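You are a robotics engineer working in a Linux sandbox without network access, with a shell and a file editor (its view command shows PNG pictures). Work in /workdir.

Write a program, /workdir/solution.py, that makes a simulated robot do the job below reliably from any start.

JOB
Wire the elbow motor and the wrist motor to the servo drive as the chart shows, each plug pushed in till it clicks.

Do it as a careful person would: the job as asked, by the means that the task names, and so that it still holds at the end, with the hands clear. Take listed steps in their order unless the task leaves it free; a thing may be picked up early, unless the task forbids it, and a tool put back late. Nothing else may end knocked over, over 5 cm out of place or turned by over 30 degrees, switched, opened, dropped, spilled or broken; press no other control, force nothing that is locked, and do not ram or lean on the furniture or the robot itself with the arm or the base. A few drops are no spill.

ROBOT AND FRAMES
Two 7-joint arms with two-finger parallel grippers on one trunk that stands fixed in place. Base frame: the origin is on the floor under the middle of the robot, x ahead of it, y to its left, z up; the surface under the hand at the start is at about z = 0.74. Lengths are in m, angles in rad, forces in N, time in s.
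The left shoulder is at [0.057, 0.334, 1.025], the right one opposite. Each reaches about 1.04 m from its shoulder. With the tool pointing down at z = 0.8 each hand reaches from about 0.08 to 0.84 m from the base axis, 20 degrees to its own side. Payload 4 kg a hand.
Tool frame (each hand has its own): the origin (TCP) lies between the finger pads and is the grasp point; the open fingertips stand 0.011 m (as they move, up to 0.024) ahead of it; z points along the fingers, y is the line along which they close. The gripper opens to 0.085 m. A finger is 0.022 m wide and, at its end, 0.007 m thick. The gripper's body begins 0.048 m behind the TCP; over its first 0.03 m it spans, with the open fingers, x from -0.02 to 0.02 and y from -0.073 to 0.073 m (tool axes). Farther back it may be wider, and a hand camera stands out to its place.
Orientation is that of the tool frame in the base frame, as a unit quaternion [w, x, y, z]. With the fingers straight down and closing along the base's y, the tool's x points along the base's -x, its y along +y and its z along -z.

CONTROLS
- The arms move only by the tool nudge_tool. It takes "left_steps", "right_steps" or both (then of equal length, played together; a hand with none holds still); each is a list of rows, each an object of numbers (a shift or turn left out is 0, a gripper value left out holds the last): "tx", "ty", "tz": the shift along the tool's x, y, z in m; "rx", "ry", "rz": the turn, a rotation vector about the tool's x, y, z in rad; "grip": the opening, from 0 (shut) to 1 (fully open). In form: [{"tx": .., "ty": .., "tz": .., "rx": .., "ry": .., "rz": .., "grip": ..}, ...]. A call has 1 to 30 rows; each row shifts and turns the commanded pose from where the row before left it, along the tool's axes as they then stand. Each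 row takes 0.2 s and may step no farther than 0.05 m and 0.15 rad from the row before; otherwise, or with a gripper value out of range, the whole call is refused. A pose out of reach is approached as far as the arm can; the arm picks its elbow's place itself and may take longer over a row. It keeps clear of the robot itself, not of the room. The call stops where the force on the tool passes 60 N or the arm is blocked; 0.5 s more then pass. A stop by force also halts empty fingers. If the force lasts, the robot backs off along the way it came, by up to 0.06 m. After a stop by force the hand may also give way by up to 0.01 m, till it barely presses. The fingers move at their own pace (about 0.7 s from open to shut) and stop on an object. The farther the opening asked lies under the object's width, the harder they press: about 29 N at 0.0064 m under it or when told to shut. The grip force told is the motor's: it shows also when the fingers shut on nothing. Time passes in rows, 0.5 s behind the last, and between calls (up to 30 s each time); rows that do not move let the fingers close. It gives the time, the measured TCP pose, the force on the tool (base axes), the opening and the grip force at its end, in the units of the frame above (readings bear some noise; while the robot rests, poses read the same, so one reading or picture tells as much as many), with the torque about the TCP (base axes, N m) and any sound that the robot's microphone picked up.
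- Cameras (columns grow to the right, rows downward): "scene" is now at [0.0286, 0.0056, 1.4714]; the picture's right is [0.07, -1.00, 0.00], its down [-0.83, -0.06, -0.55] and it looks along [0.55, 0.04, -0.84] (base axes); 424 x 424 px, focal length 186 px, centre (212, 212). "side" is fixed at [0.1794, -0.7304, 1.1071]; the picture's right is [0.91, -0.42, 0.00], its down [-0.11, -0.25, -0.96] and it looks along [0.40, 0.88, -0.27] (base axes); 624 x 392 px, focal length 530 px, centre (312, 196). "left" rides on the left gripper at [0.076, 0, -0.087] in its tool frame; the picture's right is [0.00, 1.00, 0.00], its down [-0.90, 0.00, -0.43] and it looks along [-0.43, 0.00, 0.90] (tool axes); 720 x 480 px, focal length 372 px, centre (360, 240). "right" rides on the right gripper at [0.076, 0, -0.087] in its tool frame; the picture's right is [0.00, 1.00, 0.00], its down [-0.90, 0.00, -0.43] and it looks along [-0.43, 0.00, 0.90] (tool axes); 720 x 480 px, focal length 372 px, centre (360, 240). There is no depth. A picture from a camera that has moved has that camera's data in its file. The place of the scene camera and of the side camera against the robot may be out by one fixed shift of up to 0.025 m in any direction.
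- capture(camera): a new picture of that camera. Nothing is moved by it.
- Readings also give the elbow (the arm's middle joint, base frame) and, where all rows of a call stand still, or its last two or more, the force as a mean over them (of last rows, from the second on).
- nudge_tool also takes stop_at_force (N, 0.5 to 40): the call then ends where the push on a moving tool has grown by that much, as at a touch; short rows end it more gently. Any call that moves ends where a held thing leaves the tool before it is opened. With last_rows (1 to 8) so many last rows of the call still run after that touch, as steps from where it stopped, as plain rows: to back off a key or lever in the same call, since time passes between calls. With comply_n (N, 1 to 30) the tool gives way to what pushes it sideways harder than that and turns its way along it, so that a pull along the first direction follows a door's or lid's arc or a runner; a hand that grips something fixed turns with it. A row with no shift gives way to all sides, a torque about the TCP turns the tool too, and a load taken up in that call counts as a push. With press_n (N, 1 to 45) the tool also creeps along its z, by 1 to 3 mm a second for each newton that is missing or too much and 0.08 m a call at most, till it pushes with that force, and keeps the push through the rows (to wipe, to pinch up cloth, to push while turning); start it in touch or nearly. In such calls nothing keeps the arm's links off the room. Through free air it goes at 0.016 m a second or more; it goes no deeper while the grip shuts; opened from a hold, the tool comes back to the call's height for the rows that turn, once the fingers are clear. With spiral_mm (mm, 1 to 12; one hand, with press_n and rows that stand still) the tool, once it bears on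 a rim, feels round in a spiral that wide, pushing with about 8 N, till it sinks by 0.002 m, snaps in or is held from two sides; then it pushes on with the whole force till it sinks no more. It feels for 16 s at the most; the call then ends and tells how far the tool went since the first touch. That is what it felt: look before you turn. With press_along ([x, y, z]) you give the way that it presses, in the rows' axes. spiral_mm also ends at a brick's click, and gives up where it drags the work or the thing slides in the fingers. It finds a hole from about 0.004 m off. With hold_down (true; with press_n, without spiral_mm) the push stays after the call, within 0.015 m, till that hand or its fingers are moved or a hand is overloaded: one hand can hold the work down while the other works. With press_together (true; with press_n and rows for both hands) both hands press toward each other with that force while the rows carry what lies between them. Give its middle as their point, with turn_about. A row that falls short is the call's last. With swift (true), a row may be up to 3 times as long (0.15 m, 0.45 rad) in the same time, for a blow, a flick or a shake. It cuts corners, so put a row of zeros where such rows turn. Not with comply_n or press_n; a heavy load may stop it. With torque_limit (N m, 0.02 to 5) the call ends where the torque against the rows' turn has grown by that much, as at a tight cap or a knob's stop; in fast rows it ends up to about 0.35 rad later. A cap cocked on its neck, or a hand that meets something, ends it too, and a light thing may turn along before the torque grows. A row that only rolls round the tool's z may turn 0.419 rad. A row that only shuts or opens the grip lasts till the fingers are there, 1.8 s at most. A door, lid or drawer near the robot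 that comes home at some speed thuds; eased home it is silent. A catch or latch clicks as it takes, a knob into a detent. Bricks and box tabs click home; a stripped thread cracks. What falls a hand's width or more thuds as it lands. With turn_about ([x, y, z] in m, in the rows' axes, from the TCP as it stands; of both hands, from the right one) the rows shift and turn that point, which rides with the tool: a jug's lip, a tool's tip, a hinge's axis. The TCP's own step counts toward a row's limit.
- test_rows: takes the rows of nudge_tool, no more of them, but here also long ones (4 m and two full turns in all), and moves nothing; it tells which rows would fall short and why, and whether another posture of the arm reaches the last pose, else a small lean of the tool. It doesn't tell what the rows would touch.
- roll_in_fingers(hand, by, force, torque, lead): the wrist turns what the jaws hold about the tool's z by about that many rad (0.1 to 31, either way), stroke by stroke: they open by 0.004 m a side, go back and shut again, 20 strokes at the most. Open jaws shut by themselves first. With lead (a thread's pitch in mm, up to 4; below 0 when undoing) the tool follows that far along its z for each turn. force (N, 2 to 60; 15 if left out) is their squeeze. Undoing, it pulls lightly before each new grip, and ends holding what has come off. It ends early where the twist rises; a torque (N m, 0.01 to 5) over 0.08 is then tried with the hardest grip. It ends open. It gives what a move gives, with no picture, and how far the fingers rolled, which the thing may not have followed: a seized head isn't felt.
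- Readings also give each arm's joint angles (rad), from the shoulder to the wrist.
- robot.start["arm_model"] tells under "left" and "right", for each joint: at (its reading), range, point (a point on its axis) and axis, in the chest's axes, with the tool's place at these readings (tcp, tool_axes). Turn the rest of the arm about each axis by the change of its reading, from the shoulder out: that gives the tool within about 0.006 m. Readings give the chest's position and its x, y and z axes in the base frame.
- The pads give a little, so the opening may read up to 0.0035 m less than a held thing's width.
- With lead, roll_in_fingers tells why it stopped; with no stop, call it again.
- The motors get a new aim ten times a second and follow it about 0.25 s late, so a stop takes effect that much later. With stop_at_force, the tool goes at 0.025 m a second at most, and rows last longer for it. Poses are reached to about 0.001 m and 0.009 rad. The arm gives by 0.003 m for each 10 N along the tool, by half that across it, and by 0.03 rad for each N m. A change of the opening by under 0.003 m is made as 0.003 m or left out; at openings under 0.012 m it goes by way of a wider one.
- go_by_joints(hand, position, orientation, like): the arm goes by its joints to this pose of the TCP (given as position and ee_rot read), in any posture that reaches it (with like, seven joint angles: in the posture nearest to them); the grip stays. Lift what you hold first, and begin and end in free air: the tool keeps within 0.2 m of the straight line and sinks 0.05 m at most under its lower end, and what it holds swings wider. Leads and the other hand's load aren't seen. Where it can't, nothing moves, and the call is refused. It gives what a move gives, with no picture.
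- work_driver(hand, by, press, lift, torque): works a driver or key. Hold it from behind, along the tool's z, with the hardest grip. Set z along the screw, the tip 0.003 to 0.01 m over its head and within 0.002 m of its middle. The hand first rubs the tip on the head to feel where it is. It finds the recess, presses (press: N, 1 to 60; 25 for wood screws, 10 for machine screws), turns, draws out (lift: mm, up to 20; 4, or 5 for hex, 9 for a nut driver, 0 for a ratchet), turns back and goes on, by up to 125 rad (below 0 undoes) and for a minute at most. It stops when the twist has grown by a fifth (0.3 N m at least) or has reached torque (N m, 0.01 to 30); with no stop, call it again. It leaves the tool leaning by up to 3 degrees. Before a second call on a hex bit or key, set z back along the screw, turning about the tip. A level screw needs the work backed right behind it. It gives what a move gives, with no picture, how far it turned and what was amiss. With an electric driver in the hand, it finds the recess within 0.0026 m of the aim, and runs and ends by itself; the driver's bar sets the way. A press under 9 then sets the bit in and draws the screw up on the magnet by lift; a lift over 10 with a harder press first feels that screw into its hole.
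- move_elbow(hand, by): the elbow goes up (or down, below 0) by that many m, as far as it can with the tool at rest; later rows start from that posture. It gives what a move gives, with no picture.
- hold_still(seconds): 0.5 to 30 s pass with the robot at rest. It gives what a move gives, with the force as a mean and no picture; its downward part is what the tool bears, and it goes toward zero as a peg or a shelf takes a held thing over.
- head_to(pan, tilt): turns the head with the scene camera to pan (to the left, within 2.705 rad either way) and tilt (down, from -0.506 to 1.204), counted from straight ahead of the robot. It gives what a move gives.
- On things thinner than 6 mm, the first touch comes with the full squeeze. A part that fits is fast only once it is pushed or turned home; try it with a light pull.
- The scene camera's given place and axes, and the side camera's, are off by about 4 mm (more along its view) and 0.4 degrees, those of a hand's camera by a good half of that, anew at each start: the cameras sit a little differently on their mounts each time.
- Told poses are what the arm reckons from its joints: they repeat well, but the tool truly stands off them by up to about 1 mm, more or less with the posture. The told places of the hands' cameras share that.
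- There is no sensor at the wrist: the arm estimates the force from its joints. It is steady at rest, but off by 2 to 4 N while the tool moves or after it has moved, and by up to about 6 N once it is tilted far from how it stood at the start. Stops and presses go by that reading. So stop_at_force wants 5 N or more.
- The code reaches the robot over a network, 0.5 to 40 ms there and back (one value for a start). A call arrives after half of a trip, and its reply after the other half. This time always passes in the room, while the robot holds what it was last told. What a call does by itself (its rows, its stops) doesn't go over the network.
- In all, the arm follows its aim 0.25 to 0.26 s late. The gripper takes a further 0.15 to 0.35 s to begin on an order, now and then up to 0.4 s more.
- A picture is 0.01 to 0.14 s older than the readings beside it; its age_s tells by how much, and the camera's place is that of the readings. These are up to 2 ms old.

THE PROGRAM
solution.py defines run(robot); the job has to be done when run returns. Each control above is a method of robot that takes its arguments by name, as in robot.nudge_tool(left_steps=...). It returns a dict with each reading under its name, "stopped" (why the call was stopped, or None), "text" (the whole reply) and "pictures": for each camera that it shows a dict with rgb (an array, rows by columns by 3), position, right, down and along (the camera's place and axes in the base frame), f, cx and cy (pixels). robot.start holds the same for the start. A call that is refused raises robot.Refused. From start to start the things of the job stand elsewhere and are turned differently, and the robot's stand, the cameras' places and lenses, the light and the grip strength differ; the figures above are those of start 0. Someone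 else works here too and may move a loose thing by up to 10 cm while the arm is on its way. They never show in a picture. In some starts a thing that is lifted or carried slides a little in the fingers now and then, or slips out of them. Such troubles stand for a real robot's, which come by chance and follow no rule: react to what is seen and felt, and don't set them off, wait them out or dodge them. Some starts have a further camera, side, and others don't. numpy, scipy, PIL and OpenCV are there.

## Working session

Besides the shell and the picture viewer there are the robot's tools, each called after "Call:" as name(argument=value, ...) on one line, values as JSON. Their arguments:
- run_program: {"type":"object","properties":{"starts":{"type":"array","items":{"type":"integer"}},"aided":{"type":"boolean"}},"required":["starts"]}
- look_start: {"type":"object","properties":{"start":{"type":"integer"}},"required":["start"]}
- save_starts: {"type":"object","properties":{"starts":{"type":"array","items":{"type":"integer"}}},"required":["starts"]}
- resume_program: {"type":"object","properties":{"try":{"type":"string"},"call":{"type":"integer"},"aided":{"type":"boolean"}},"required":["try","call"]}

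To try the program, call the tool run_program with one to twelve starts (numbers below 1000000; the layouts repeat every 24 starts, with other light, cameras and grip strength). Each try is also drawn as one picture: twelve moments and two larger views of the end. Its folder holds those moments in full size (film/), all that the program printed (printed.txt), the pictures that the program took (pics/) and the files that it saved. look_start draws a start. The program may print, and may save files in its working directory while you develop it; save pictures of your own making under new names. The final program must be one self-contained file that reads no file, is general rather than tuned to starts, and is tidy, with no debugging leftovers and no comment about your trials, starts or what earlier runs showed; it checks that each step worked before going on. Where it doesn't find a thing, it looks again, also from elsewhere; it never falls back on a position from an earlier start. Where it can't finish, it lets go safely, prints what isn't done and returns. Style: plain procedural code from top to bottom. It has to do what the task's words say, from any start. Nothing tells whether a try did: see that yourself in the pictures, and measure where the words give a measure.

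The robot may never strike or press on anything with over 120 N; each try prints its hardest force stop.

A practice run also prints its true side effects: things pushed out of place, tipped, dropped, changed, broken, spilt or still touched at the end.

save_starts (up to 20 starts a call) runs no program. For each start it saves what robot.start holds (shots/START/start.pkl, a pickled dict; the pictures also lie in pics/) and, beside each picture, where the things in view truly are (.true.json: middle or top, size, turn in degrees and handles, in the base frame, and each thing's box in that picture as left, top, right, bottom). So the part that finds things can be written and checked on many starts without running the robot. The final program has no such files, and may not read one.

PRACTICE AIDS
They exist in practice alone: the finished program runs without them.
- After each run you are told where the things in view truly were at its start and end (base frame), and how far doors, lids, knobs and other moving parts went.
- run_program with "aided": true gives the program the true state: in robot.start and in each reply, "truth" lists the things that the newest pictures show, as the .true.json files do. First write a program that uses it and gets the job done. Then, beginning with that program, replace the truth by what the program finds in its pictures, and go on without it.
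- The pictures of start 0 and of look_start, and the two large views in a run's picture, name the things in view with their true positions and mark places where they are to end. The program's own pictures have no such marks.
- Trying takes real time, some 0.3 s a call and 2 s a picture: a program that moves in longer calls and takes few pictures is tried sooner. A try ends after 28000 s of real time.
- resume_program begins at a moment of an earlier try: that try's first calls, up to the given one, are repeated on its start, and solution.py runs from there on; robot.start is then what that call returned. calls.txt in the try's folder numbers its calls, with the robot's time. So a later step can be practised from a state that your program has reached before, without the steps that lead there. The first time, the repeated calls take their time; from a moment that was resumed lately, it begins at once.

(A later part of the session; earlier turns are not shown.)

View /workdir/v/m0.png

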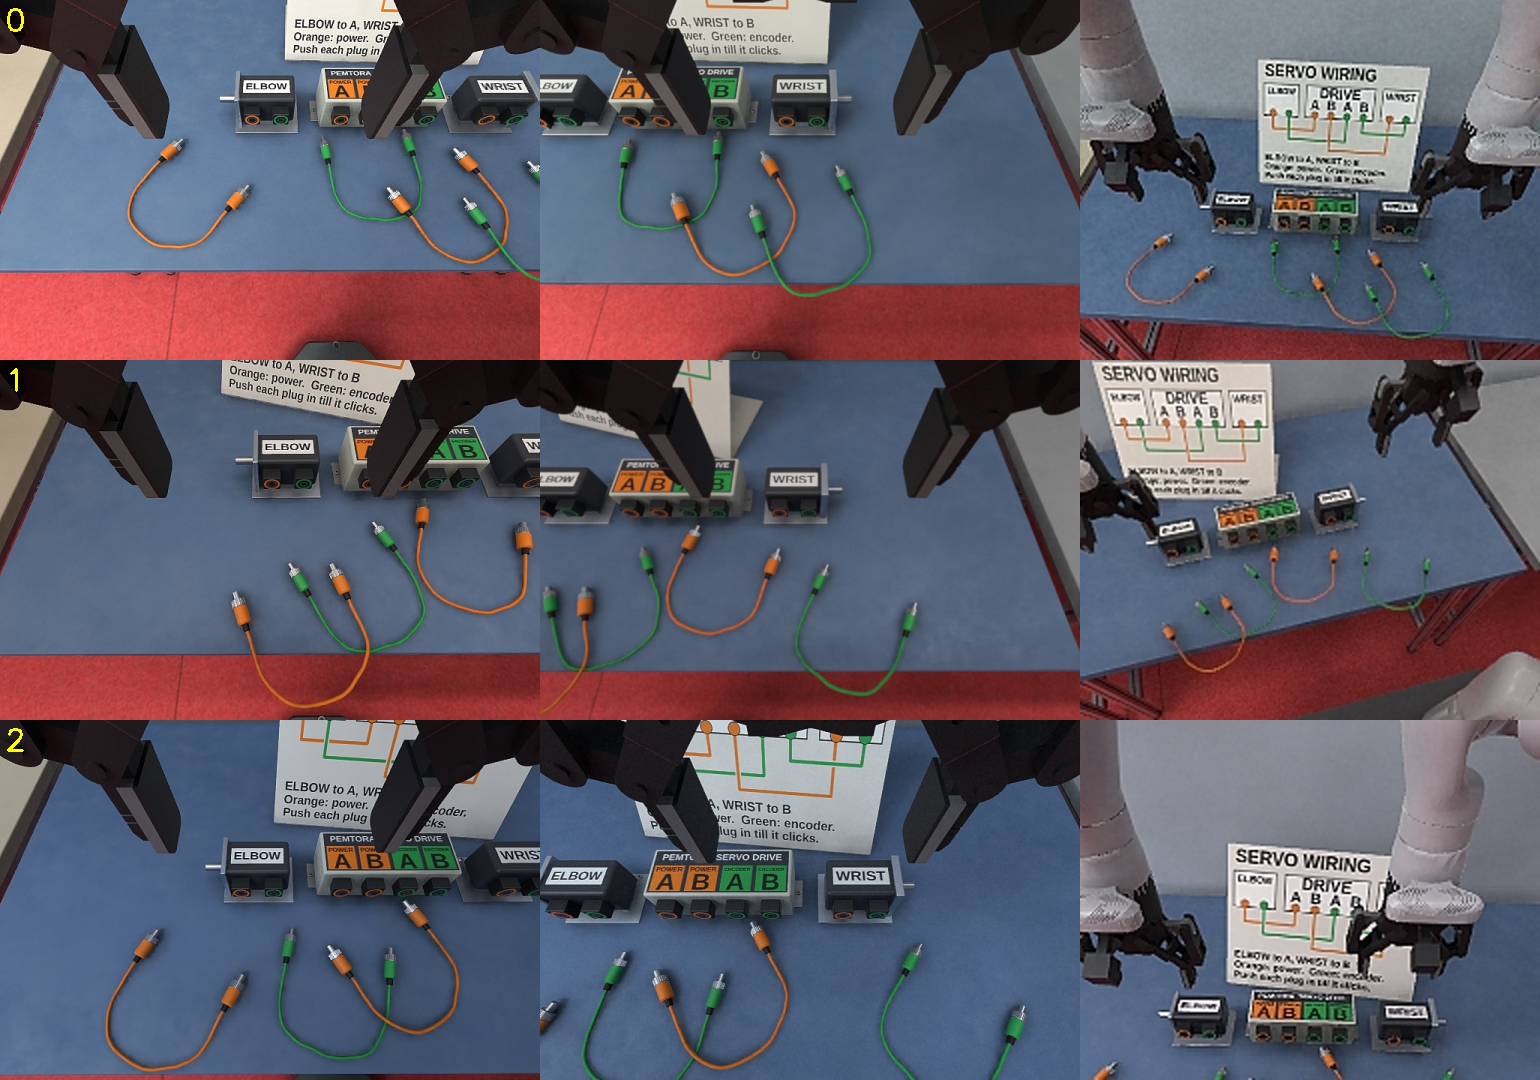

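View /workdir/v/m1.png

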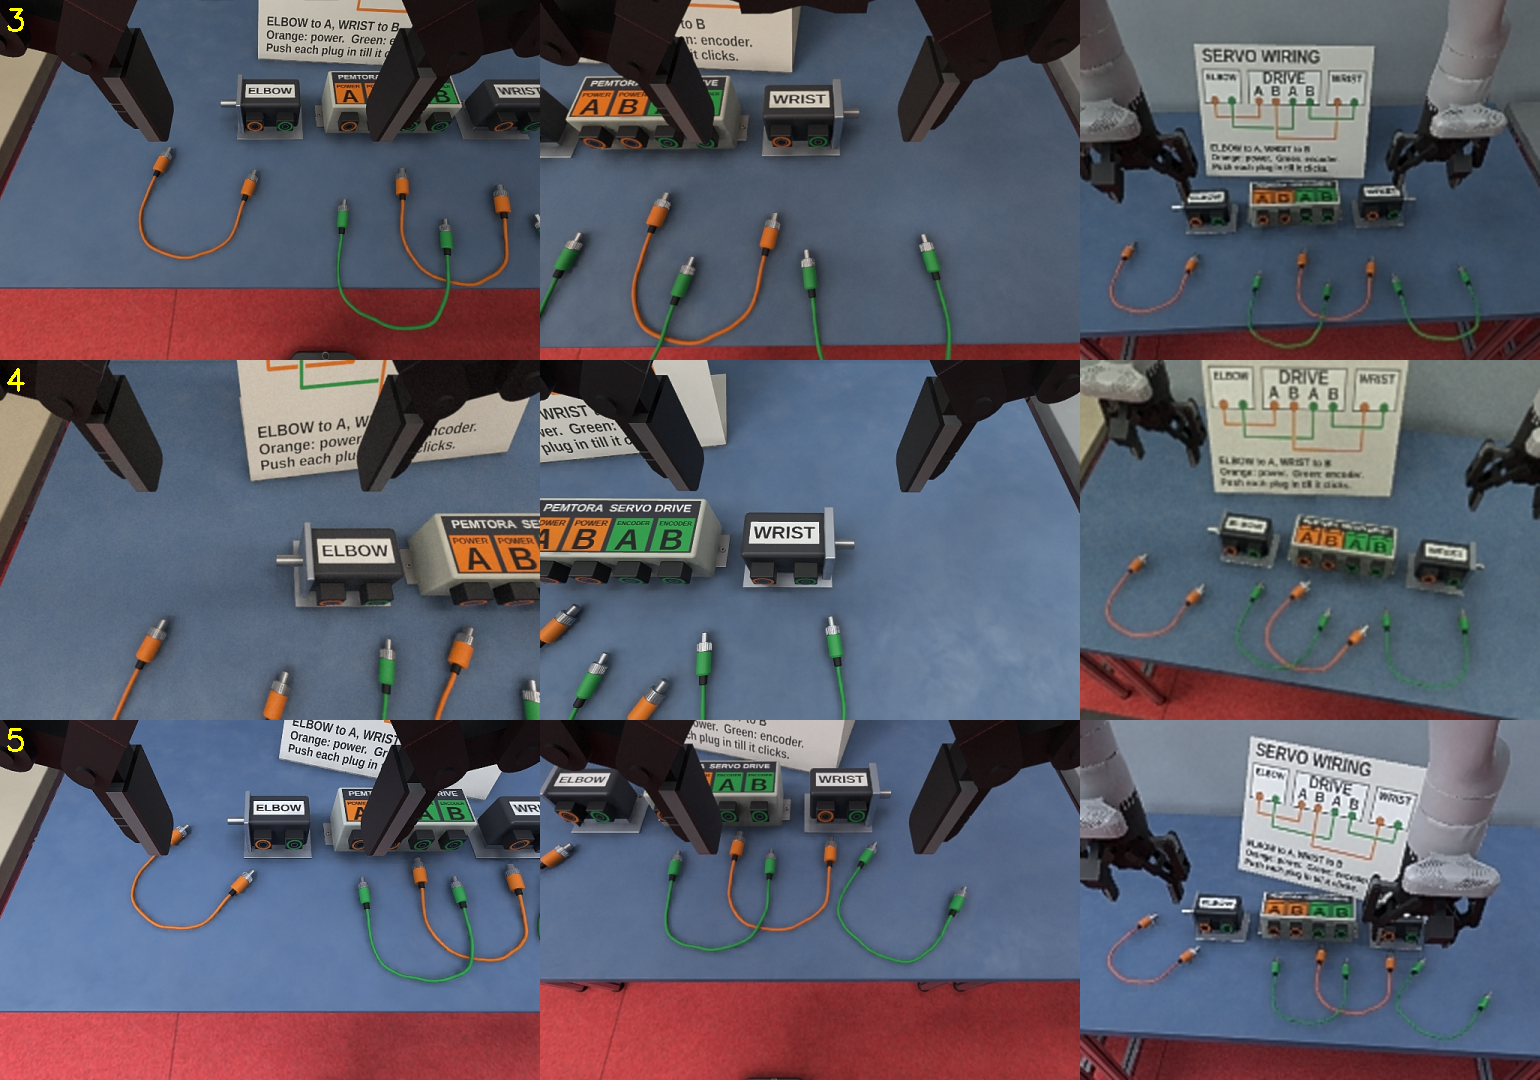

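```bash
cd /workdir; cat > mont2.py <<'E'
import pickle, numpy as np, cv2, json
from PIL import Image
ims=[]
for s in range(24):
    d=pickle.load(open(f'shots/{s}/start.pkl','rb'))
    p=d['pictures']['scene']
    # virtual view
    W,H=390,330
    f=430
    along=np.array([0.62,0,0.76])-p['position']; along/=np.linalg.norm(along)
    right=np.array([0,-1.,0]); right-=along*(right@along); right/=np.linalg.norm(right); down=np.cross(along,right)
    u,v=np.meshgrid(np.arange(W)-W/2,np.arange(H)-H/2)
    r=u[...,None]*right+v[...,None]*down+f*along
    z=r@p['along']
    mx=(p['cx']+p['f']*(r@p['right'])/z).astype('f4'); my=(p['cy']+p['f']*(r@p['down'])/z).astype('f4')
    im=cv2.remap(p['rgb'],mx,my,cv2.INTER_CUBIC)
    cv2.putText(im,str(s),(5,30),0,1,(255,255,0),2)
    ims.append(im)
    T=json.load(open(f'shots/{s}/pics/000_scene.true.json'))['things']
    print(s, list(d['pictures']), d['left_position'], d['right_position'], d['chest position'], {k:v['f'] for k,v in d['pictures'].items()})
    print('    ', [(t['name'][0],t['centre'],t['yaw']) for t in T if 'plug' in t['name']], set(t['name'] for t in T))
for g in range(2):
    Image.fromarray(np.vstack([np.hstack(ims[g*12+i*4:g*12+i*4+4]) for i in range(3)])).save(f'v/s{g}.png')
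E
python3 mont2.py | cut -c1-420
```

```text
0 ['scene', 'right', 'left', 'side'] [0.3967, 0.2325, 1.0973] [0.4211, -0.1858, 1.0685] [-0.0, -0.0001, 1.0247] {'scene': 185.9, 'right': 371.5, 'left': 371.5, 'side': 529.9}
     [('o', [0.589, 0.408, 0.749], -127.0), ('o', [0.495, 0.283, 0.749], -127.0), ('g', [0.589, 0.127, 0.748], -84.0), ('g', [0.605, -0.028, 0.748], -84.0), ('o', [0.489, 0.014, 0.749], -60.0), ('o', [0.566, -0.122, 0.749], -60.0), ('g', [0.469, -0.109, 0.749], -68.0), ('g', [0.539, -0.245, 0.748], -68.0)] {'green plug', 'green lead', 'orange lead', 'orange plug'}
1 ['scene', 'right', 'left', 'side'] [0.4303, 0.1629, 1.0628] [0.4527, -0.3009, 1.1115] [-0.0001, 0.0001, 1.0249] {'scene': 165.5, 'right': 371.5, 'left': 371.5, 'side': 538.5}
     [('o', [0.436, 0.205, 0.749], -71.0), ('o', [0.479, 0.061, 0.75], -71.0), ('g', [0.482, 0.12, 0.748], -62.0), ('g', [0.554, -0.018, 0.748], -62.0), ('o', [0.594, -0.089, 0.749], -107.0), ('o', [0.548, -0.238, 0.749], -107.0), ('g', [0.521, -0.32, 0.748], -115.0), ('g', [0.454, -0.461, 0.748], -115.0)] {'green plug', 'green lead', 'orange lead', 'orange plug'}
2 ['scene', 'right', 'left', 'side'] [0.4079, 0.2136, 1.0869] [0.449, -0.1028, 1.0727] [-0.0001, 0.0002, 1.0248] {'scene': 215.8, 'right': 371.5, 'left': 371.5, 'side': 465.9}
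     [('o', [0.454, 0.409, 0.749], -117.0), ('o', [0.383, 0.27, 0.749], -117.0), ('g', [0.454, 0.186, 0.748], -102.0), ('g', [0.422, 0.033, 0.748], -102.0), ('o', [0.429, 0.109, 0.749], -59.0), ('o', [0.505, -0.025, 0.749], -61.0), ('g', [0.471, -0.256, 0.748], -125.0), ('g', [0.382, -0.384, 0.748], -125.0)] {'orange lead', 'green plug', 'wiring chart', 'orange plug', 'green lead'}
3 ['scene', 'right', 'left', 'side'] [0.4207, 0.1849, 1.0793] [0.4897, -0.2357, 1.0181] [-0.0, 0.0, 1.0248] {'scene': 195.5, 'right': 371.5, 'left': 371.5, 'side': 479.9}
     [('o', [0.581, 0.369, 0.749], -106.0), ('o', [0.537, 0.219, 0.749], -106.0), ('g', [0.484, 0.071, 0.748], -101.0), ('g', [0.452, -0.082, 0.749], -102.0), ('o', [0.539, -0.033, 0.749], -100.0), ('o', [0.508, -0.185, 0.749], -101.0), ('g', [0.459, -0.237, 0.748], -83.0), ('g', [0.478, -0.39, 0.748], -83.0)] {'green plug', 'green lead', 'orange lead', 'orange plug'}
4 ['scene', 'right', 'left', 'side'] [0.5334, 0.3315, 1.0091] [0.5055, -0.1992, 1.0205] [0.0, 0.0002, 1.0246] {'scene': 200.2, 'right': 371.5, 'left': 371.5, 'side': 538.5}
     [('o', [0.487, 0.465, 0.749], -111.0), ('o', [0.431, 0.319, 0.749], -111.0), ('g', [0.463, 0.194, 0.748], -103.0), ('g', [0.421, 0.045, 0.748], -105.0), ('o', [0.48, 0.106, 0.749], -123.0), ('o', [0.396, -0.026, 0.749], -123.0), ('g', [0.444, -0.08, 0.748], -83.0), ('g', [0.464, -0.234, 0.748], -83.0)] {'orange lead', 'green plug', 'wiring chart', 'orange plug', 'green lead'}
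5 ['scene', 'right', 'left', 'side'] [0.4824, 0.2511, 1.0647] [0.442, -0.1279, 1.0449] [0.0001, 0.0003, 1.0248] {'scene': 204.6, 'right': 371.5, 'left': 371.5, 'side': 532.6}
     [('o', [0.724, 0.418, 0.749], -128.0), ('o', [0.628, 0.296, 0.749], -128.0), ('g', [0.61, 0.095, 0.748], -89.0), ('g', [0.612, -0.06, 0.748], -90.0), ('o', [0.646, -0.003, 0.749], -95.0), ('o', [0.634, -0.159, 0.749], -95.0), ('g', [0.63, -0.221, 0.748], -123.0), ('g', [0.545, -0.351, 0.748], -123.0)] {'green plug', 'green lead', 'orange lead', 'orange plug'}
6 ['scene', 'right', 'left', 'side'] [0.4379, 0.1403, 1.0532] [0.5084, -0.1906, 1.0386] [-0.0001, -0.0002, 1.0247] {'scene': 191.9, 'right': 371.5, 'left': 371.5, 'side': 506.6}
     [('o', [0.515, 0.394, 0.749], -108.0), ('o', [0.466, 0.245, 0.749], -108.0), ('g', [0.502, 0.17, 0.748], -93.0), ('g', [0.494, 0.014, 0.748], -90.0), ('o', [0.484, 0.079, 0.749], -64.0), ('o', [0.54, -0.059, 0.749], -61.0), ('g', [0.438, -0.272, 0.748], -85.0), ('g', [0.452, -0.426, 0.748], -85.0)] {'orange lead', 'green plug', 'wiring chart', 'orange plug', 'green lead'}
7 ['scene', 'right', 'left', 'side'] [0.45, 0.094, 1.0454] [0.391, -0.243, 1.1157] [0.0001, -0.0, 1.0247] {'scene': 200.3, 'right': 371.5, 'left': 371.5, 'side': 480.3}
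     [('o', [0.485, 0.368, 0.749], -68.0), ('o', [0.543, 0.224, 0.749], -68.0), ('g', [0.461, 0.05, 0.748], -80.0), ('g', [0.488, -0.104, 0.748], -80.0), ('o', [0.371, -0.074, 0.749], -73.0), ('o', [0.416, -0.223, 0.749], -73.0), ('g', [0.43, -0.308, 0.748], -111.0), ('g', [0.375, -0.454, 0.748], -110.0)] {'orange lead', 'green plug', 'wiring chart', 'orange plug', 'green lead'}
8 ['scene', 'right', 'left', 'side'] [0.5354, 0.0934, 1.0129] [0.4484, -0.3061, 1.0944] [-0.0001, 0.0001, 1.0249] {'scene': 206.5, 'right': 371.5, 'left': 371.5, 'side': 514.1}
     [('o', [0.337, 0.196, 0.749], -77.0), ('o', [0.37, 0.047, 0.749], -77.0), ('g', [0.48, 0.128, 0.748], -111.0), ('g', [0.424, -0.018, 0.748], -111.0), ('o', [0.35, -0.084, 0.749], -56.0), ('o', [0.438, -0.213, 0.749], -56.0), ('g', [0.374, -0.306, 0.748], -90.0), ('g', [0.374, -0.461, 0.748], -90.0)] {'orange lead', 'green plug', 'wiring chart', 'orange plug', 'green lead'}
9 ['scene', 'right', 'left', 'side'] [0.5416, 0.0441, 1.0646] [0.4854, -0.3977, 1.016] [-0.0001, -0.0, 1.0248] {'scene': 210.8, 'right': 371.5, 'left': 371.5, 'side': 520.1}
     [('o', [0.479, 0.259, 0.749], -98.0), ('o', [0.456, 0.105, 0.749], -98.0), ('g', [0.478, 0.056, 0.748], -79.0), ('g', [0.509, -0.097, 0.748], -79.0), ('o', [0.492, -0.166, 0.749], -110.0), ('o', [0.44, -0.313, 0.749], -110.0), ('g', [0.417, -0.377, 0.748], -73.0), ('g', [0.464, -0.526, 0.748], -73.0)] {'orange lead', 'green plug', 'wiring chart', 'orange plug', 'green lead'}
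10 ['scene', 'right', 'left', 'side'] [0.4657, 0.2804, 1.0252] [0.5101, -0.1877, 1.0084] [-0.0, -0.0, 1.0246] {'scene': 167.2, 'right': 371.5, 'left': 371.5, 'side': 509.4}
     [('o', [0.72, 0.483, 0.749], -93.0), ('o', [0.713, 0.327, 0.749], -93.0), ('g', [0.633, 0.156, 0.748], -92.0), ('g', [0.625, 0.001, 0.748], -93.0), ('o', [0.537, 0.112, 0.749], -86.0), ('o', [0.54, -0.037, 0.749], -82.0), ('g', [0.601, -0.195, 0.748], -92.0), ('g', [0.595, -0.351, 0.748], -92.0)] {'green plug', 'green lead', 'orange lead', 'orange plug'}
11 ['scene', 'right', 'left', 'side'] [0.4165, 0.1938, 1.0818] [0.4269, -0.1719, 1.0654] [0.0001, -0.0, 1.0248] {'scene': 168.7, 'right': 371.5, 'left': 371.5, 'side': 486.0}
     [('o', [0.539, 0.445, 0.749], -118.0), ('o', [0.466, 0.307, 0.749], -118.0), ('g', [0.455, 0.209, 0.748], -83.0), ('g', [0.473, 0.054, 0.748], -83.0), ('o', [0.423, 0.099, 0.75], -98.0), ('o', [0.402, -0.054, 0.749], -98.0), ('g', [0.494, -0.258, 0.748], -110.0), ('g', [0.44, -0.405, 0.748], -110.0)] {'green plug', 'green lead', 'orange lead', 'orange plug'}
12 ['scene', 'right', 'left', 'side'] [0.5058, 0.199, 1.0195] [0.4833, -0.2484, 1.0751] [0.0, 0.0001, 1.0248] {'scene': 201.3, 'right': 371.5, 'left': 371.5, 'side': 538.5}
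     [('o', [0.558, 0.36, 0.749], -77.0), ('o', [0.593, 0.208, 0.749], -77.0), ('g', [0.533, 0.008, 0.748], -95.0), ('g', [0.519, -0.147, 0.748], -95.0), ('o', [0.656, -0.1, 0.749], -105.0), ('o', [0.616, -0.25, 0.749], -105.0), ('g', [0.592, -0.321, 0.748], -113.0), ('g', [0.53, -0.464, 0.748], -113.0)] {'green plug', 'green lead', 'orange lead', 'orange plug'}
13 ['scene', 'right', 'left', 'side'] [0.4753, 0.2642, 1.0799] [0.4407, -0.131, 1.0958] [-0.0, 0.0, 1.0248] {'scene': 197.5, 'right': 371.5, 'left': 371.5, 'side': 489.0}
     [('o', [0.496, 0.426, 0.749], -110.0), ('o', [0.443, 0.281, 0.749], -110.0), ('g', [0.469, 0.122, 0.748], -86.0), ('g', [0.483, -0.032, 0.749], -86.0), ('o', [0.557, -0.021, 0.749], -115.0), ('o', [0.492, -0.162, 0.749], -115.0), ('g', [0.488, -0.253, 0.748], -61.0), ('g', [0.563, -0.39, 0.748], -61.0)] {'green plug', 'green lead', 'orange lead', 'orange plug'}
14 ['scene', 'right', 'left', 'side'] [0.4673, 0.2771, 1.0639] [0.4337, -0.152, 1.0844] [0.0, -0.0, 1.0249] {'scene': 210.5, 'right': 371.5, 'left': 371.5, 'side': 538.5}
     [('o', [0.672, 0.443, 0.749], -127.0), ('o', [0.578, 0.319, 0.749], -127.0), ('g', [0.588, 0.214, 0.748], -100.0), ('g', [0.562, 0.06, 0.748], -100.0), ('o', [0.607, -0.007, 0.749], -88.0), ('o', [0.611, -0.163, 0.749], -88.0), ('g', [0.585, -0.219, 0.748], -65.0), ('g', [0.65, -0.361, 0.748], -65.0)] {'green plug', 'green lead', 'orange lead', 'orange plug'}
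15 ['scene', 'right', 'left', 'side'] [0.4538, 0.0749, 1.0631] [0.449, -0.3072, 1.1115] [0.0, -0.0, 1.025] {'scene': 199.1, 'right': 371.5, 'left': 371.5, 'side': 538.5}
     [('o', [0.506, 0.272, 0.749], -91.0), ('o', [0.503, 0.116, 0.749], -91.0), ('g', [0.481, 0.046, 0.748], -75.0), ('g', [0.519, -0.105, 0.748], -77.0), ('o', [0.485, -0.051, 0.749], -72.0), ('o', [0.545, -0.195, 0.749], -73.0), ('g', [0.499, -0.283, 0.748], -96.0), ('g', [0.482, -0.437, 0.748], -96.0)] {'green plug', 'green lead', 'orange lead', 'orange plug'}
16 ['scene', 'right', 'left', 'side'] [0.5397, 0.2966, 1.0291] [0.4364, -0.1448, 1.0906] [-0.0002, 0.0, 1.0248] {'scene': 216.8, 'right': 371.5, 'left': 371.5, 'side': 538.5}
     [('o', [0.477, 0.329, 0.749], -107.0), ('o', [0.431, 0.181, 0.75], -107.0), ('g', [0.492, 0.244, 0.748], -83.0), ('g', [0.512, 0.09, 0.748], -83.0), ('o', [0.463, -0.012, 0.749], -69.0), ('o', [0.519, -0.158, 0.749], -69.0), ('g', [0.491, -0.249, 0.748], -68.0), ('g', [0.55, -0.394, 0.748], -68.0)] {'green plug', 'green lead', 'orange lead', 'orange plug'}
17 ['scene', 'right', 'left', 'side'] [0.4912, 0.2315, 1.0527] [0.4098, -0.2095, 1.115] [-0.0, 0.0002, 1.0247] {'scene': 165.9, 'right': 371.5, 'left': 371.5, 'side': 513.3}
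     [('o', [0.505, 0.267, 0.749], -89.0), ('o', [0.516, 0.121, 0.749], -88.0), ('g', [0.541, 0.153, 0.748], -93.0), ('g', [0.528, 0.003, 0.748], -92.0), ('o', [0.572, -0.05, 0.749], -123.0), ('o', [0.486, -0.181, 0.749], -123.0), ('g', [0.568, -0.219, 0.748], -96.0), ('g', [0.552, -0.374, 0.748], -96.0)] {'green plug', 'green lead', 'orange lead', 'orange plug'}
18 ['scene', 'right', 'left', 'side'] [0.5141, 0.1765, 1.0073] [0.5138, -0.3599, 1.0322] [0.0, -0.0, 1.0248] {'scene': 168.8, 'right': 371.5, 'left': 371.5, 'side': 497.2}
     [('o', [0.464, 0.298, 0.749], -121.0), ('o', [0.383, 0.165, 0.749], -121.0), ('g', [0.433, 0.014, 0.748], -90.0), ('g', [0.432, -0.142, 0.748], -91.0), ('o', [0.472, -0.093, 0.749], -109.0), ('o', [0.421, -0.241, 0.749], -109.0), ('g', [0.482, -0.348, 0.748], -58.0), ('g', [0.565, -0.481, 0.748], -58.0)] {'orange lead', 'green plug', 'wiring chart', 'orange plug', 'green lead'}
19 ['scene', 'right', 'left', 'side'] [0.4515, 0.088, 1.0334] [0.4982, -0.3587, 1.0734] [0.0001, 0.0, 1.0248] {'scene': 173.7, 'right': 371.5, 'left': 371.5, 'side': 520.8}
     [('o', [0.477, 0.341, 0.749], -86.0), ('o', [0.487, 0.185, 0.749], -86.0), ('g', [0.484, 0.073, 0.748], -73.0), ('g', [0.528, -0.076, 0.748], -74.0), ('o', [0.491, -0.011, 0.749], -93.0), ('o', [0.478, -0.16, 0.749], -93.0), ('g', [0.649, -0.381, 0.748], -114.0), ('g', [0.587, -0.524, 0.748], -114.0)] {'green plug', 'green lead', 'orange lead', 'orange plug'}
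20 ['scene', 'right', 'left', 'side'] [0.4926, 0.2294, 1.0581] [0.4752, -0.2636, 1.0726] [-0.0, -0.0, 1.0248] {'scene': 208.9, 'right': 371.5, 'left': 371.5, 'side': 538.5}
     [('o', [0.505, 0.42, 0.749], -87.0), ('o', [0.512, 0.264, 0.749], -87.0), ('g', [0.431, 0.012, 0.748], -55.0), ('g', [0.521, -0.115, 0.748], -57.0), ('o', [0.502, -0.041, 0.749], -82.0), ('o', [0.523, -0.195, 0.749], -82.0), ('g', [0.42, -0.137, 0.749], -94.0), ('g', [0.415, -0.29, 0.748], -94.0)] {'green plug', 'green lead', 'orange lead', 'orange plug'}
21 ['scene', 'right', 'left', 'side'] [0.5081, 0.2741, 1.0209] [0.4371, -0.1425, 1.0942] [-0.0, 0.0, 1.0248] {'scene': 160.0, 'right': 371.5, 'left': 371.5, 'side': 538.5}
     [('o', [0.532, 0.351, 0.749], -89.0), ('o', [0.532, 0.195, 0.749], -93.0), ('g', [0.554, 0.246, 0.748], -99.0), ('g', [0.523, 0.102, 0.748], -95.0), ('o', [0.566, 0.154, 0.749], -89.0), ('o', [0.568, -0.002, 0.749], -91.0), ('g', [0.514, -0.133, 0.748], -93.0), ('g', [0.505, -0.288, 0.748], -93.0)] {'green plug', 'green lead', 'orange lead', 'orange plug'}
22 ['scene', 'right', 'left', 'side'] [0.4428, 0.1251, 1.0977] [0.5, -0.2118, 1.0125] [-0.0, -0.0001, 1.0248] {'scene': 189.2, 'right': 371.5, 'left': 371.5, 'side': 498.4}
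     [('o', [0.486, 0.357, 0.749], -123.0), ('o', [0.402, 0.225, 0.749], -123.0), ('g', [0.397, 0.047, 0.748], -73.0), ('g', [0.431, -0.107, 0.748], -73.0), ('o', [0.486, -0.047, 0.749], -111.0), ('o', [0.431, -0.193, 0.749], -110.0), ('g', [0.478, -0.245, 0.748], -76.0), ('g', [0.516, -0.396, 0.748], -76.0)] {'orange lead', 'green plug', 'wiring chart', 'orange plug', 'green lead'}
23 ['scene', 'right', 'left', 'side'] [0.502, 0.2069, 1.0146] [0.4455, -0.1144, 1.1141] [-0.0001, 0.0001, 1.0247] {'scene': 194.4, 'right': 371.5, 'left': 371.5, 'side': 485.4}
     [('o', [0.515, 0.475, 0.749], -86.0), ('o', [0.526, 0.32, 0.749], -86.0), ('g', [0.432, 0.229, 0.748], -76.0), ('g', [0.469, 0.078, 0.748], -76.0), ('o', [0.407, 0.004, 0.749], -79.0), ('o', [0.437, -0.149, 0.749], -79.0), ('g', [0.347, -0.178, 0.748], -77.0), ('g', [0.381, -0.329, 0.748], -77.0)] {'green plug', 'green lead', 'orange lead', 'orange plug'}
```

View /workdir/v/s0.png

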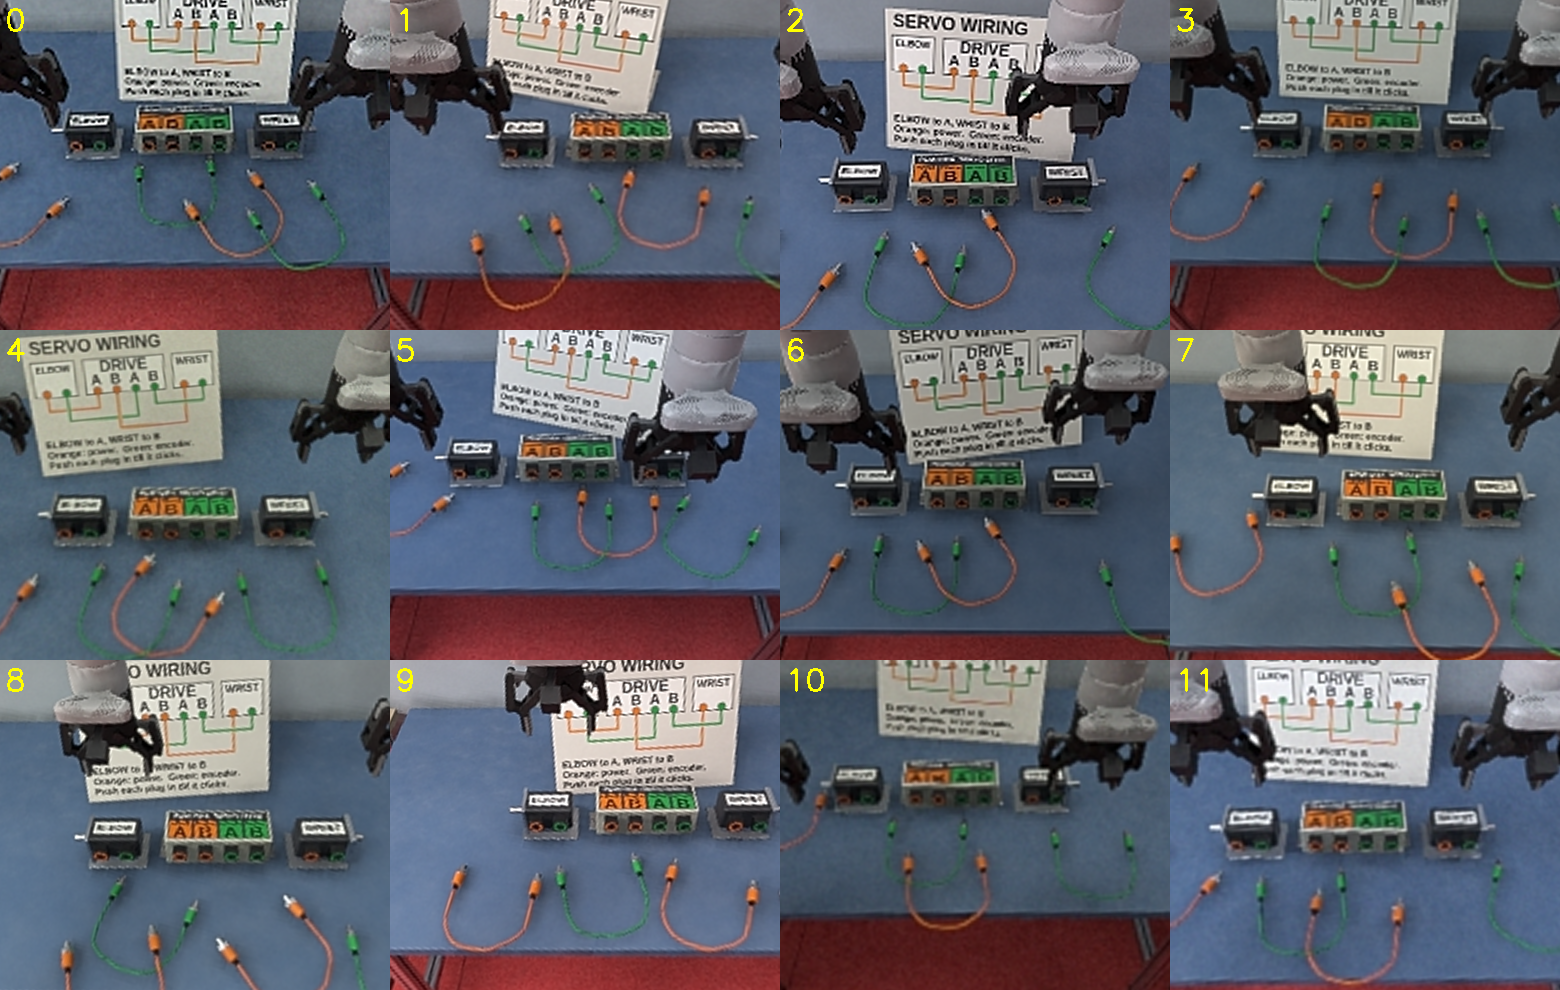

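View /workdir/v/s1.png

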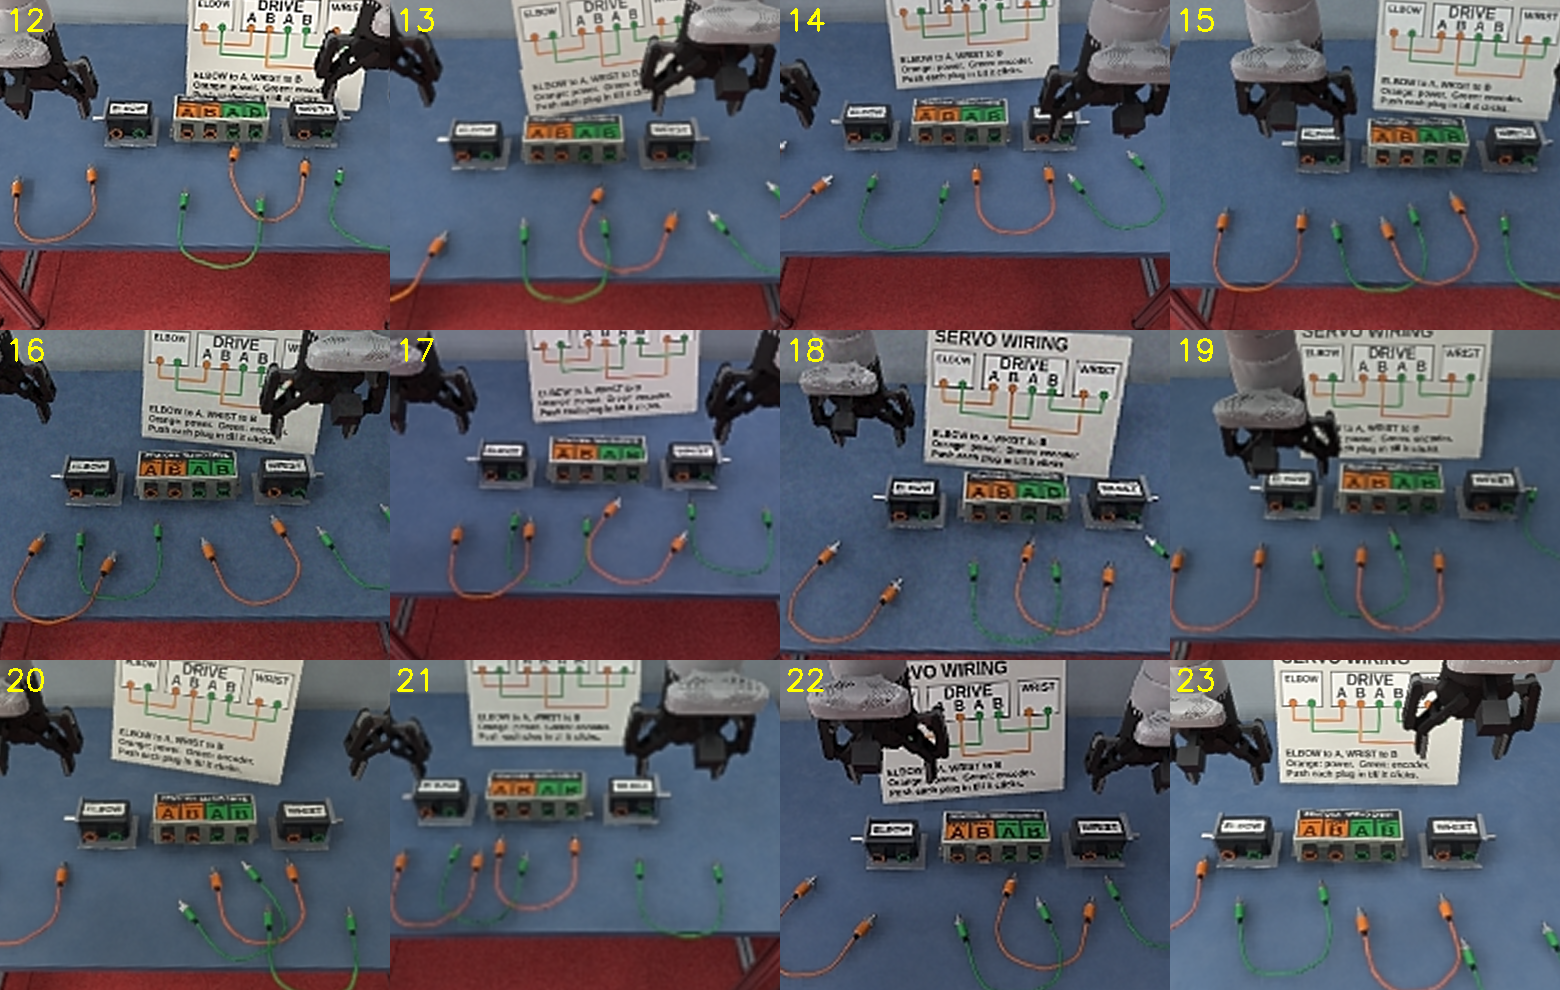

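```bash
cd /workdir; cat > base.py <<'E'
import numpy as np, cv2, pickle
from scipy.spatial.transform import Rotation as Rot

def pose(r,h):
    w,x,y,z=r[h+'_ee_rot']
    return np.array(r[h+'_position'],float), Rot.from_quat([x,y,z,w]).as_matrix()
def down(yaw=0.,lean=0.):
    return Rot.from_euler('z',yaw).as_matrix()@Rot.from_euler('y',-lean).as_matrix()@np.diag([-1.,1,-1])
def rows_to(p,R,p1,R1,step=0.04,turn=0.12,grip=None):
    rv=Rot.from_matrix(R.T@R1).as_rotvec()
    n=max(1,int(np.ceil(max(np.linalg.norm(p1-p)/step,np.linalg.norm(rv)/turn))))
    out=[]
    for i in range(n):
        t=R.T@(p1-p)/n
        row=dict(zip(['tx','ty','tz','rx','ry','rz'],map(float,[*t,*(rv/n)])))
        if grip is not None: row['grip']=grip
        out.append(row)
        R=R@Rot.from_rotvec(rv/n).as_matrix()
    return out
E
cat base.py > solution.py; cat >> solution.py <<'E'
def run(robot):
    r=robot.start
    log=[]
    def go(h,p1,R1,grip=None,**k):
        nonlocal r
        p,R=pose(r,h)
        r=robot.nudge_tool(**{h+'_steps':rows_to(p,R,np.array(p1),R1,grip=grip)},**k)
        p,R=pose(r,h)
        print('err',p-p1,Rot.from_matrix(R.T@R1).as_rotvec(),list(r.get('pictures',{})))
        print(r['text'])
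    def cap(c):
        q=robot.capture(camera=c); log.append(q)
        print(q['text'][:300], list(q))
    go('left',[0.45,0.35,1.0],down())
    go('right',[0.60,-0.05,0.90],down())
    cap('right')
    go('right',[0.62,-0.05,0.83],down(0,0.5))
    cap('right')
    go('right',[0.62,-0.16,0.83],down(0,0.5))
    cap('right')
    go('right',[0.62,-0.16,0.80],down(0,0.5))
    cap('right');cap('side')
    go('right',[0.539,-0.245,0.80],down(0.38,0.0))
    cap('right')
    go('right',[0.566,-0.122,0.80],down(0.52,0.0))
    cap('right')
    go('right',[0.566,-0.122,0.80],down(0.52,0.0),grip=0.2)
    cap('right');cap('side')
    pickle.dump(log,open('log.pkl','wb'))
E
```

```text
(no output)
```

Call:
run_program(starts=[0], aided=true)

```text
start 0: the program ran to its end; ended at 12 s after 17 calls; force stops 0; side effects: none; picture: runs/003_start0/film.png
truly, at the start (base frame, m): orange lead middle [0.465, 0.404, 0.744]; orange plug middle [0.589, 0.408, 0.749], turned -127.0 degrees; orange plug middle [0.495, 0.283, 0.749], turned -127.0 degrees; green lead middle [0.501, 0.04, 0.743]; green plug middle [0.589, 0.127, 0.748], turned -84.0 degrees; green plug middle [0.605, -0.028, 0.748], turned -84.0 degrees; orange lead middle [0.444, -0.101, 0.744]; orange plug middle [0.489, 0.014, 0.749], turned -60.0 degrees; orange plug middle [0.566, -0.122, 0.749], turned -60.0 degrees; green lead middle [0.415, -0.215, 0.744]; green plug middle [0.469, -0.109, 0.749], turned -68.0 degrees; green plug middle [0.539, -0.245, 0.748], turned -68.0 degrees
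truly, at the end (base frame, m): orange lead middle [0.465, 0.404, 0.744]; orange plug middle [0.589, 0.408, 0.749], turned -127.0 degrees; orange plug middle [0.495, 0.283, 0.749], turned -127.0 degrees; green lead middle [0.501, 0.04, 0.743]; green plug middle [0.589, 0.127, 0.748], turned -84.0 degrees; green plug middle [0.605, -0.028, 0.748], turned -84.0 degrees; orange lead middle [0.444, -0.101, 0.744]; orange plug middle [0.489, 0.014, 0.749], turned -60.0 degrees; orange plug middle [0.566, -0.122, 0.749], turned -60.0 degrees; green lead middle [0.415, -0.215, 0.744]; green plug middle [0.469, -0.109, 0.749], turned -68.0 degrees; green plug middle [0.539, -0.245, 0.748], turned -68.0 degrees; wiring chart middle [0.912, -0.017, 0.873], turned -92.0 degrees
0.195, 0.981, 0.012]
right_wrist_force: [-1.1, 0.7, 2.4]
right_moment: [-0.13, -0.11, -0.09]
right_gripper_width: 0.0851
right_grasp_force: 0.1
right_joint angles: [-0.344, 0.953, -0.89, 1.669, 0.852, 0.955, 2.672]
right_elbow: [0.378, -0.452, 1.2731]
right joints allow a turn about the tool's z of: [6.283, -0.524]
chest position: [-0.0001, -0.0001, 1.0247]
chest axes: [[1.0, 0.0, 0.0001], [0.0, 1.0, 0.0], [-0.0001, 0.0, 1.0]]
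head pan, tilt: [0.066, 0.99]
taken ['stopped', 'text', 'taken', 'truth', 'pictures']
err [ 0.0001 -0.0003 -0.0011] [-0.0096608  -0.00256998 -0.00240135] []
t: 10.7
left_position: [0.4499, 0.3501, 1.0002]
left_ee_rot: [-0.001, -0.002, 1.0, 0.0]
left_wrist_force: [-0.1, -1.4, 1.1]
left_moment: [0.18, 0.02, -0.11]
left_gripper_width: 0.0851
left_grasp_force: 0.0
left_joint angles: [-0.771, 0.407, -1.0, 1.707, 0.36, 1.229, 2.822]
left_elbow: [0.1701, 0.4489, 1.4129]
right_position: [0.5661, -0.1223, 0.7989]
right_ee_rot: [0.0, -0.256, 0.967, -0.005]
right_wrist_force: [-1.5, -0.8, 0.7]
right_moment: [0.05, -0.22, 0.02]
right_gripper_width: 0.0851
right_grasp_force: 0.1
right_joint angles: [-0.054, 1.019, -0.883, 1.433, 0.845, 1.096, 2.667]
right_elbow: [0.4151, -0.3568, 1.2501]
right joints allow a turn about the tool's z of: [6.283, -0.524]
chest position: [-0.0, -0.0002, 1.0247]
chest axes: [[1.0, 0.0, 0.0], [0.0, 1.0, 0.0001], [0.0, -0.0001, 1.0]]
head pan, tilt: [0.066, 0.99]
taken ['stopped', 'text', 'taken', 'truth', 'pictures']
err [-1.e-04  0.e+00  0.e+00] [8.24851361e-03 1.23913022e-04 4.48400788e-05] []
t: 11.9
left_position: [0.4499, 0.3502, 1.0001]
left_ee_rot: [-0.001, -0.002, 1.0, -0.001]
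left_wrist_force: [-0.1, -1.4, 1.0]
left_moment: [0.16, 0.03, -0.09]
left_gripper_width: 0.0851
left_grasp_force: 0.1
left_joint angles: [-0.771, 0.407, -1.0, 1.707, 0.36, 1.229, 2.822]
left_elbow: [0.1701, 0.4489, 1.4129]
right_position: [0.5659, -0.122, 0.8]
right_ee_rot: [-0.001, -0.257, 0.966, 0.004]
right_wrist_force: [-1.0, 0.6, 0.7]
right_moment: [-0.21, -0.29, -0.03]
right_gripper_width: 0.0168
right_grasp_force: 0.0
right_joint angles: [-0.068, 1.021, -0.895, 1.433, 0.836, 1.093, 2.681]
right_elbow: [0.415, -0.3621, 1.2488]
right joints allow a turn about the tool's z of: [6.283, -0.524]
chest position: [-0.0, -0.0001, 1.0247]
chest axes: [[1.0, 0.0, 0.0], [0.0, 1.0, 0.0], [0.0, 0.0, 1.0]]
head pan, tilt: [0.066, 0.99]
taken ['stopped', 'text', 'taken', 'truth', 'pictures']
taken ['stopped', 'text', 'taken', 'truth', 'pictures']
```

```bash
cd /workdir; ls -R runs/003_start0; grep err runs/003_start0/printed.txt; cat runs/003_start0/calls.txt | cut -c1-200; cat > tile.py <<'E'
import sys, numpy as np, cv2
out=sys.argv[1]; nc=int(sys.argv[2]); sc=float(sys.argv[3]); fs=sys.argv[4:]
ims=[]
for f in fs:
    im=cv2.imread(f)
    if ('left' in f.split('/')[-1] or 'right' in f.split('/')[-1]) and im.shape[:2]==(480,720): im=im[::-1,::-1]
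    c=np.zeros((480,720,3),'u1'); 
    if im.shape[0]>480 or im.shape[1]>720:
        k=min(480/im.shape[0],720/im.shape[1]); im=cv2.resize(im,None,fx=k,fy=k,interpolation=cv2.INTER_AREA)
    c[:im.shape[0],:im.shape[1]]=im[:480,:720]
    c=cv2.resize(c,None,fx=sc,fy=sc,interpolation=cv2.INTER_AREA if sc<1 else cv2.INTER_CUBIC)
    cv2.putText(c,f.split('/')[-1][:-4],(5,20),0,0.6,(0,255,255),2); ims.append(c)
while len(ims)%nc: ims.append(ims[0]*0)
cv2.imwrite(out,np.vstack([np.hstack(ims[i:i+nc]) for i in range(0,len(ims),nc)]))
E
python3 tile.py v/a.png 2 1 $(ls runs/003_start0/pics/*.png | grep -v 000_ | head -4);python3 tile.py v/b.png 2 1 $(ls runs/003_start0/pics/*.png | grep -v 000_ | tail -5)
```

```text
runs/003_start0:
calls.txt
film
film.png
log.pkl
pics
printed.txt
solution.py

runs/003_start0/film:
00_0s.png
01_0s.png
02_5s.png
03_5s.png
04_5s.png
05_5s.png
06_11s.png
07_11s.png
08_11s.png
09_11s.png
10_12s.png
11_12s.png

runs/003_start0/pics:
000_left.json
000_left.png
000_right.json
000_right.png
000_scene.json
000_scene.png
000_side.json
000_side.png
003_right.json
003_right.png
006_right.json
006_right.png
008_right.json
008_right.png
010_right.json
010_right.png
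011_side.json
011_side.png
013_right.json
013_right.png
016_right.json
016_right.png
018_right.json
018_right.png
019_side.json
019_side.png
err [-2.e-04  6.e-04 -1.e-04] [-0.00399998 -0.00399998  0.00399998] []
err [ 0.0002 -0.0002 -0.001 ] [-0.002 -0.002 -0.002] []
err [-0.0002  0.0007  0.0015] [ 0.00387474  0.00111143 -0.00098938] []
err [-0.0008 -0.0008 -0.0008] [0.00436835 0.00304804 0.00094775] []
err [ 0.0019 -0.0049  0.0106] [-0.02861886  0.00548308  0.00111403] []
err [-0.0002  0.0047 -0.0108] [0.0243178  0.00060445 0.01243757] []
err [ 0.0001 -0.0003 -0.0011] [-0.0096608  -0.00256998 -0.00240135] []
err [-1.e-04  0.e+00  0.e+00] [8.24851361e-03 1.23913022e-04 4.48400788e-05] []
1 1.6 s nudge_tool
2 3.7 s nudge_tool
3 3.7 s capture
4 5.4 s nudge_tool
5 5.5 s capture
6 6.6 s nudge_tool
7 6.6 s capture
8 7.4 s nudge_tool
9 7.4 s capture
10 7.4 s capture
11 9.3 s nudge_tool
12 9.3 s capture
13 10.7 s nudge_tool
14 10.7 s capture
15 11.9 s nudge_tool
16 12.0 s capture
17 12.0 s capture
```

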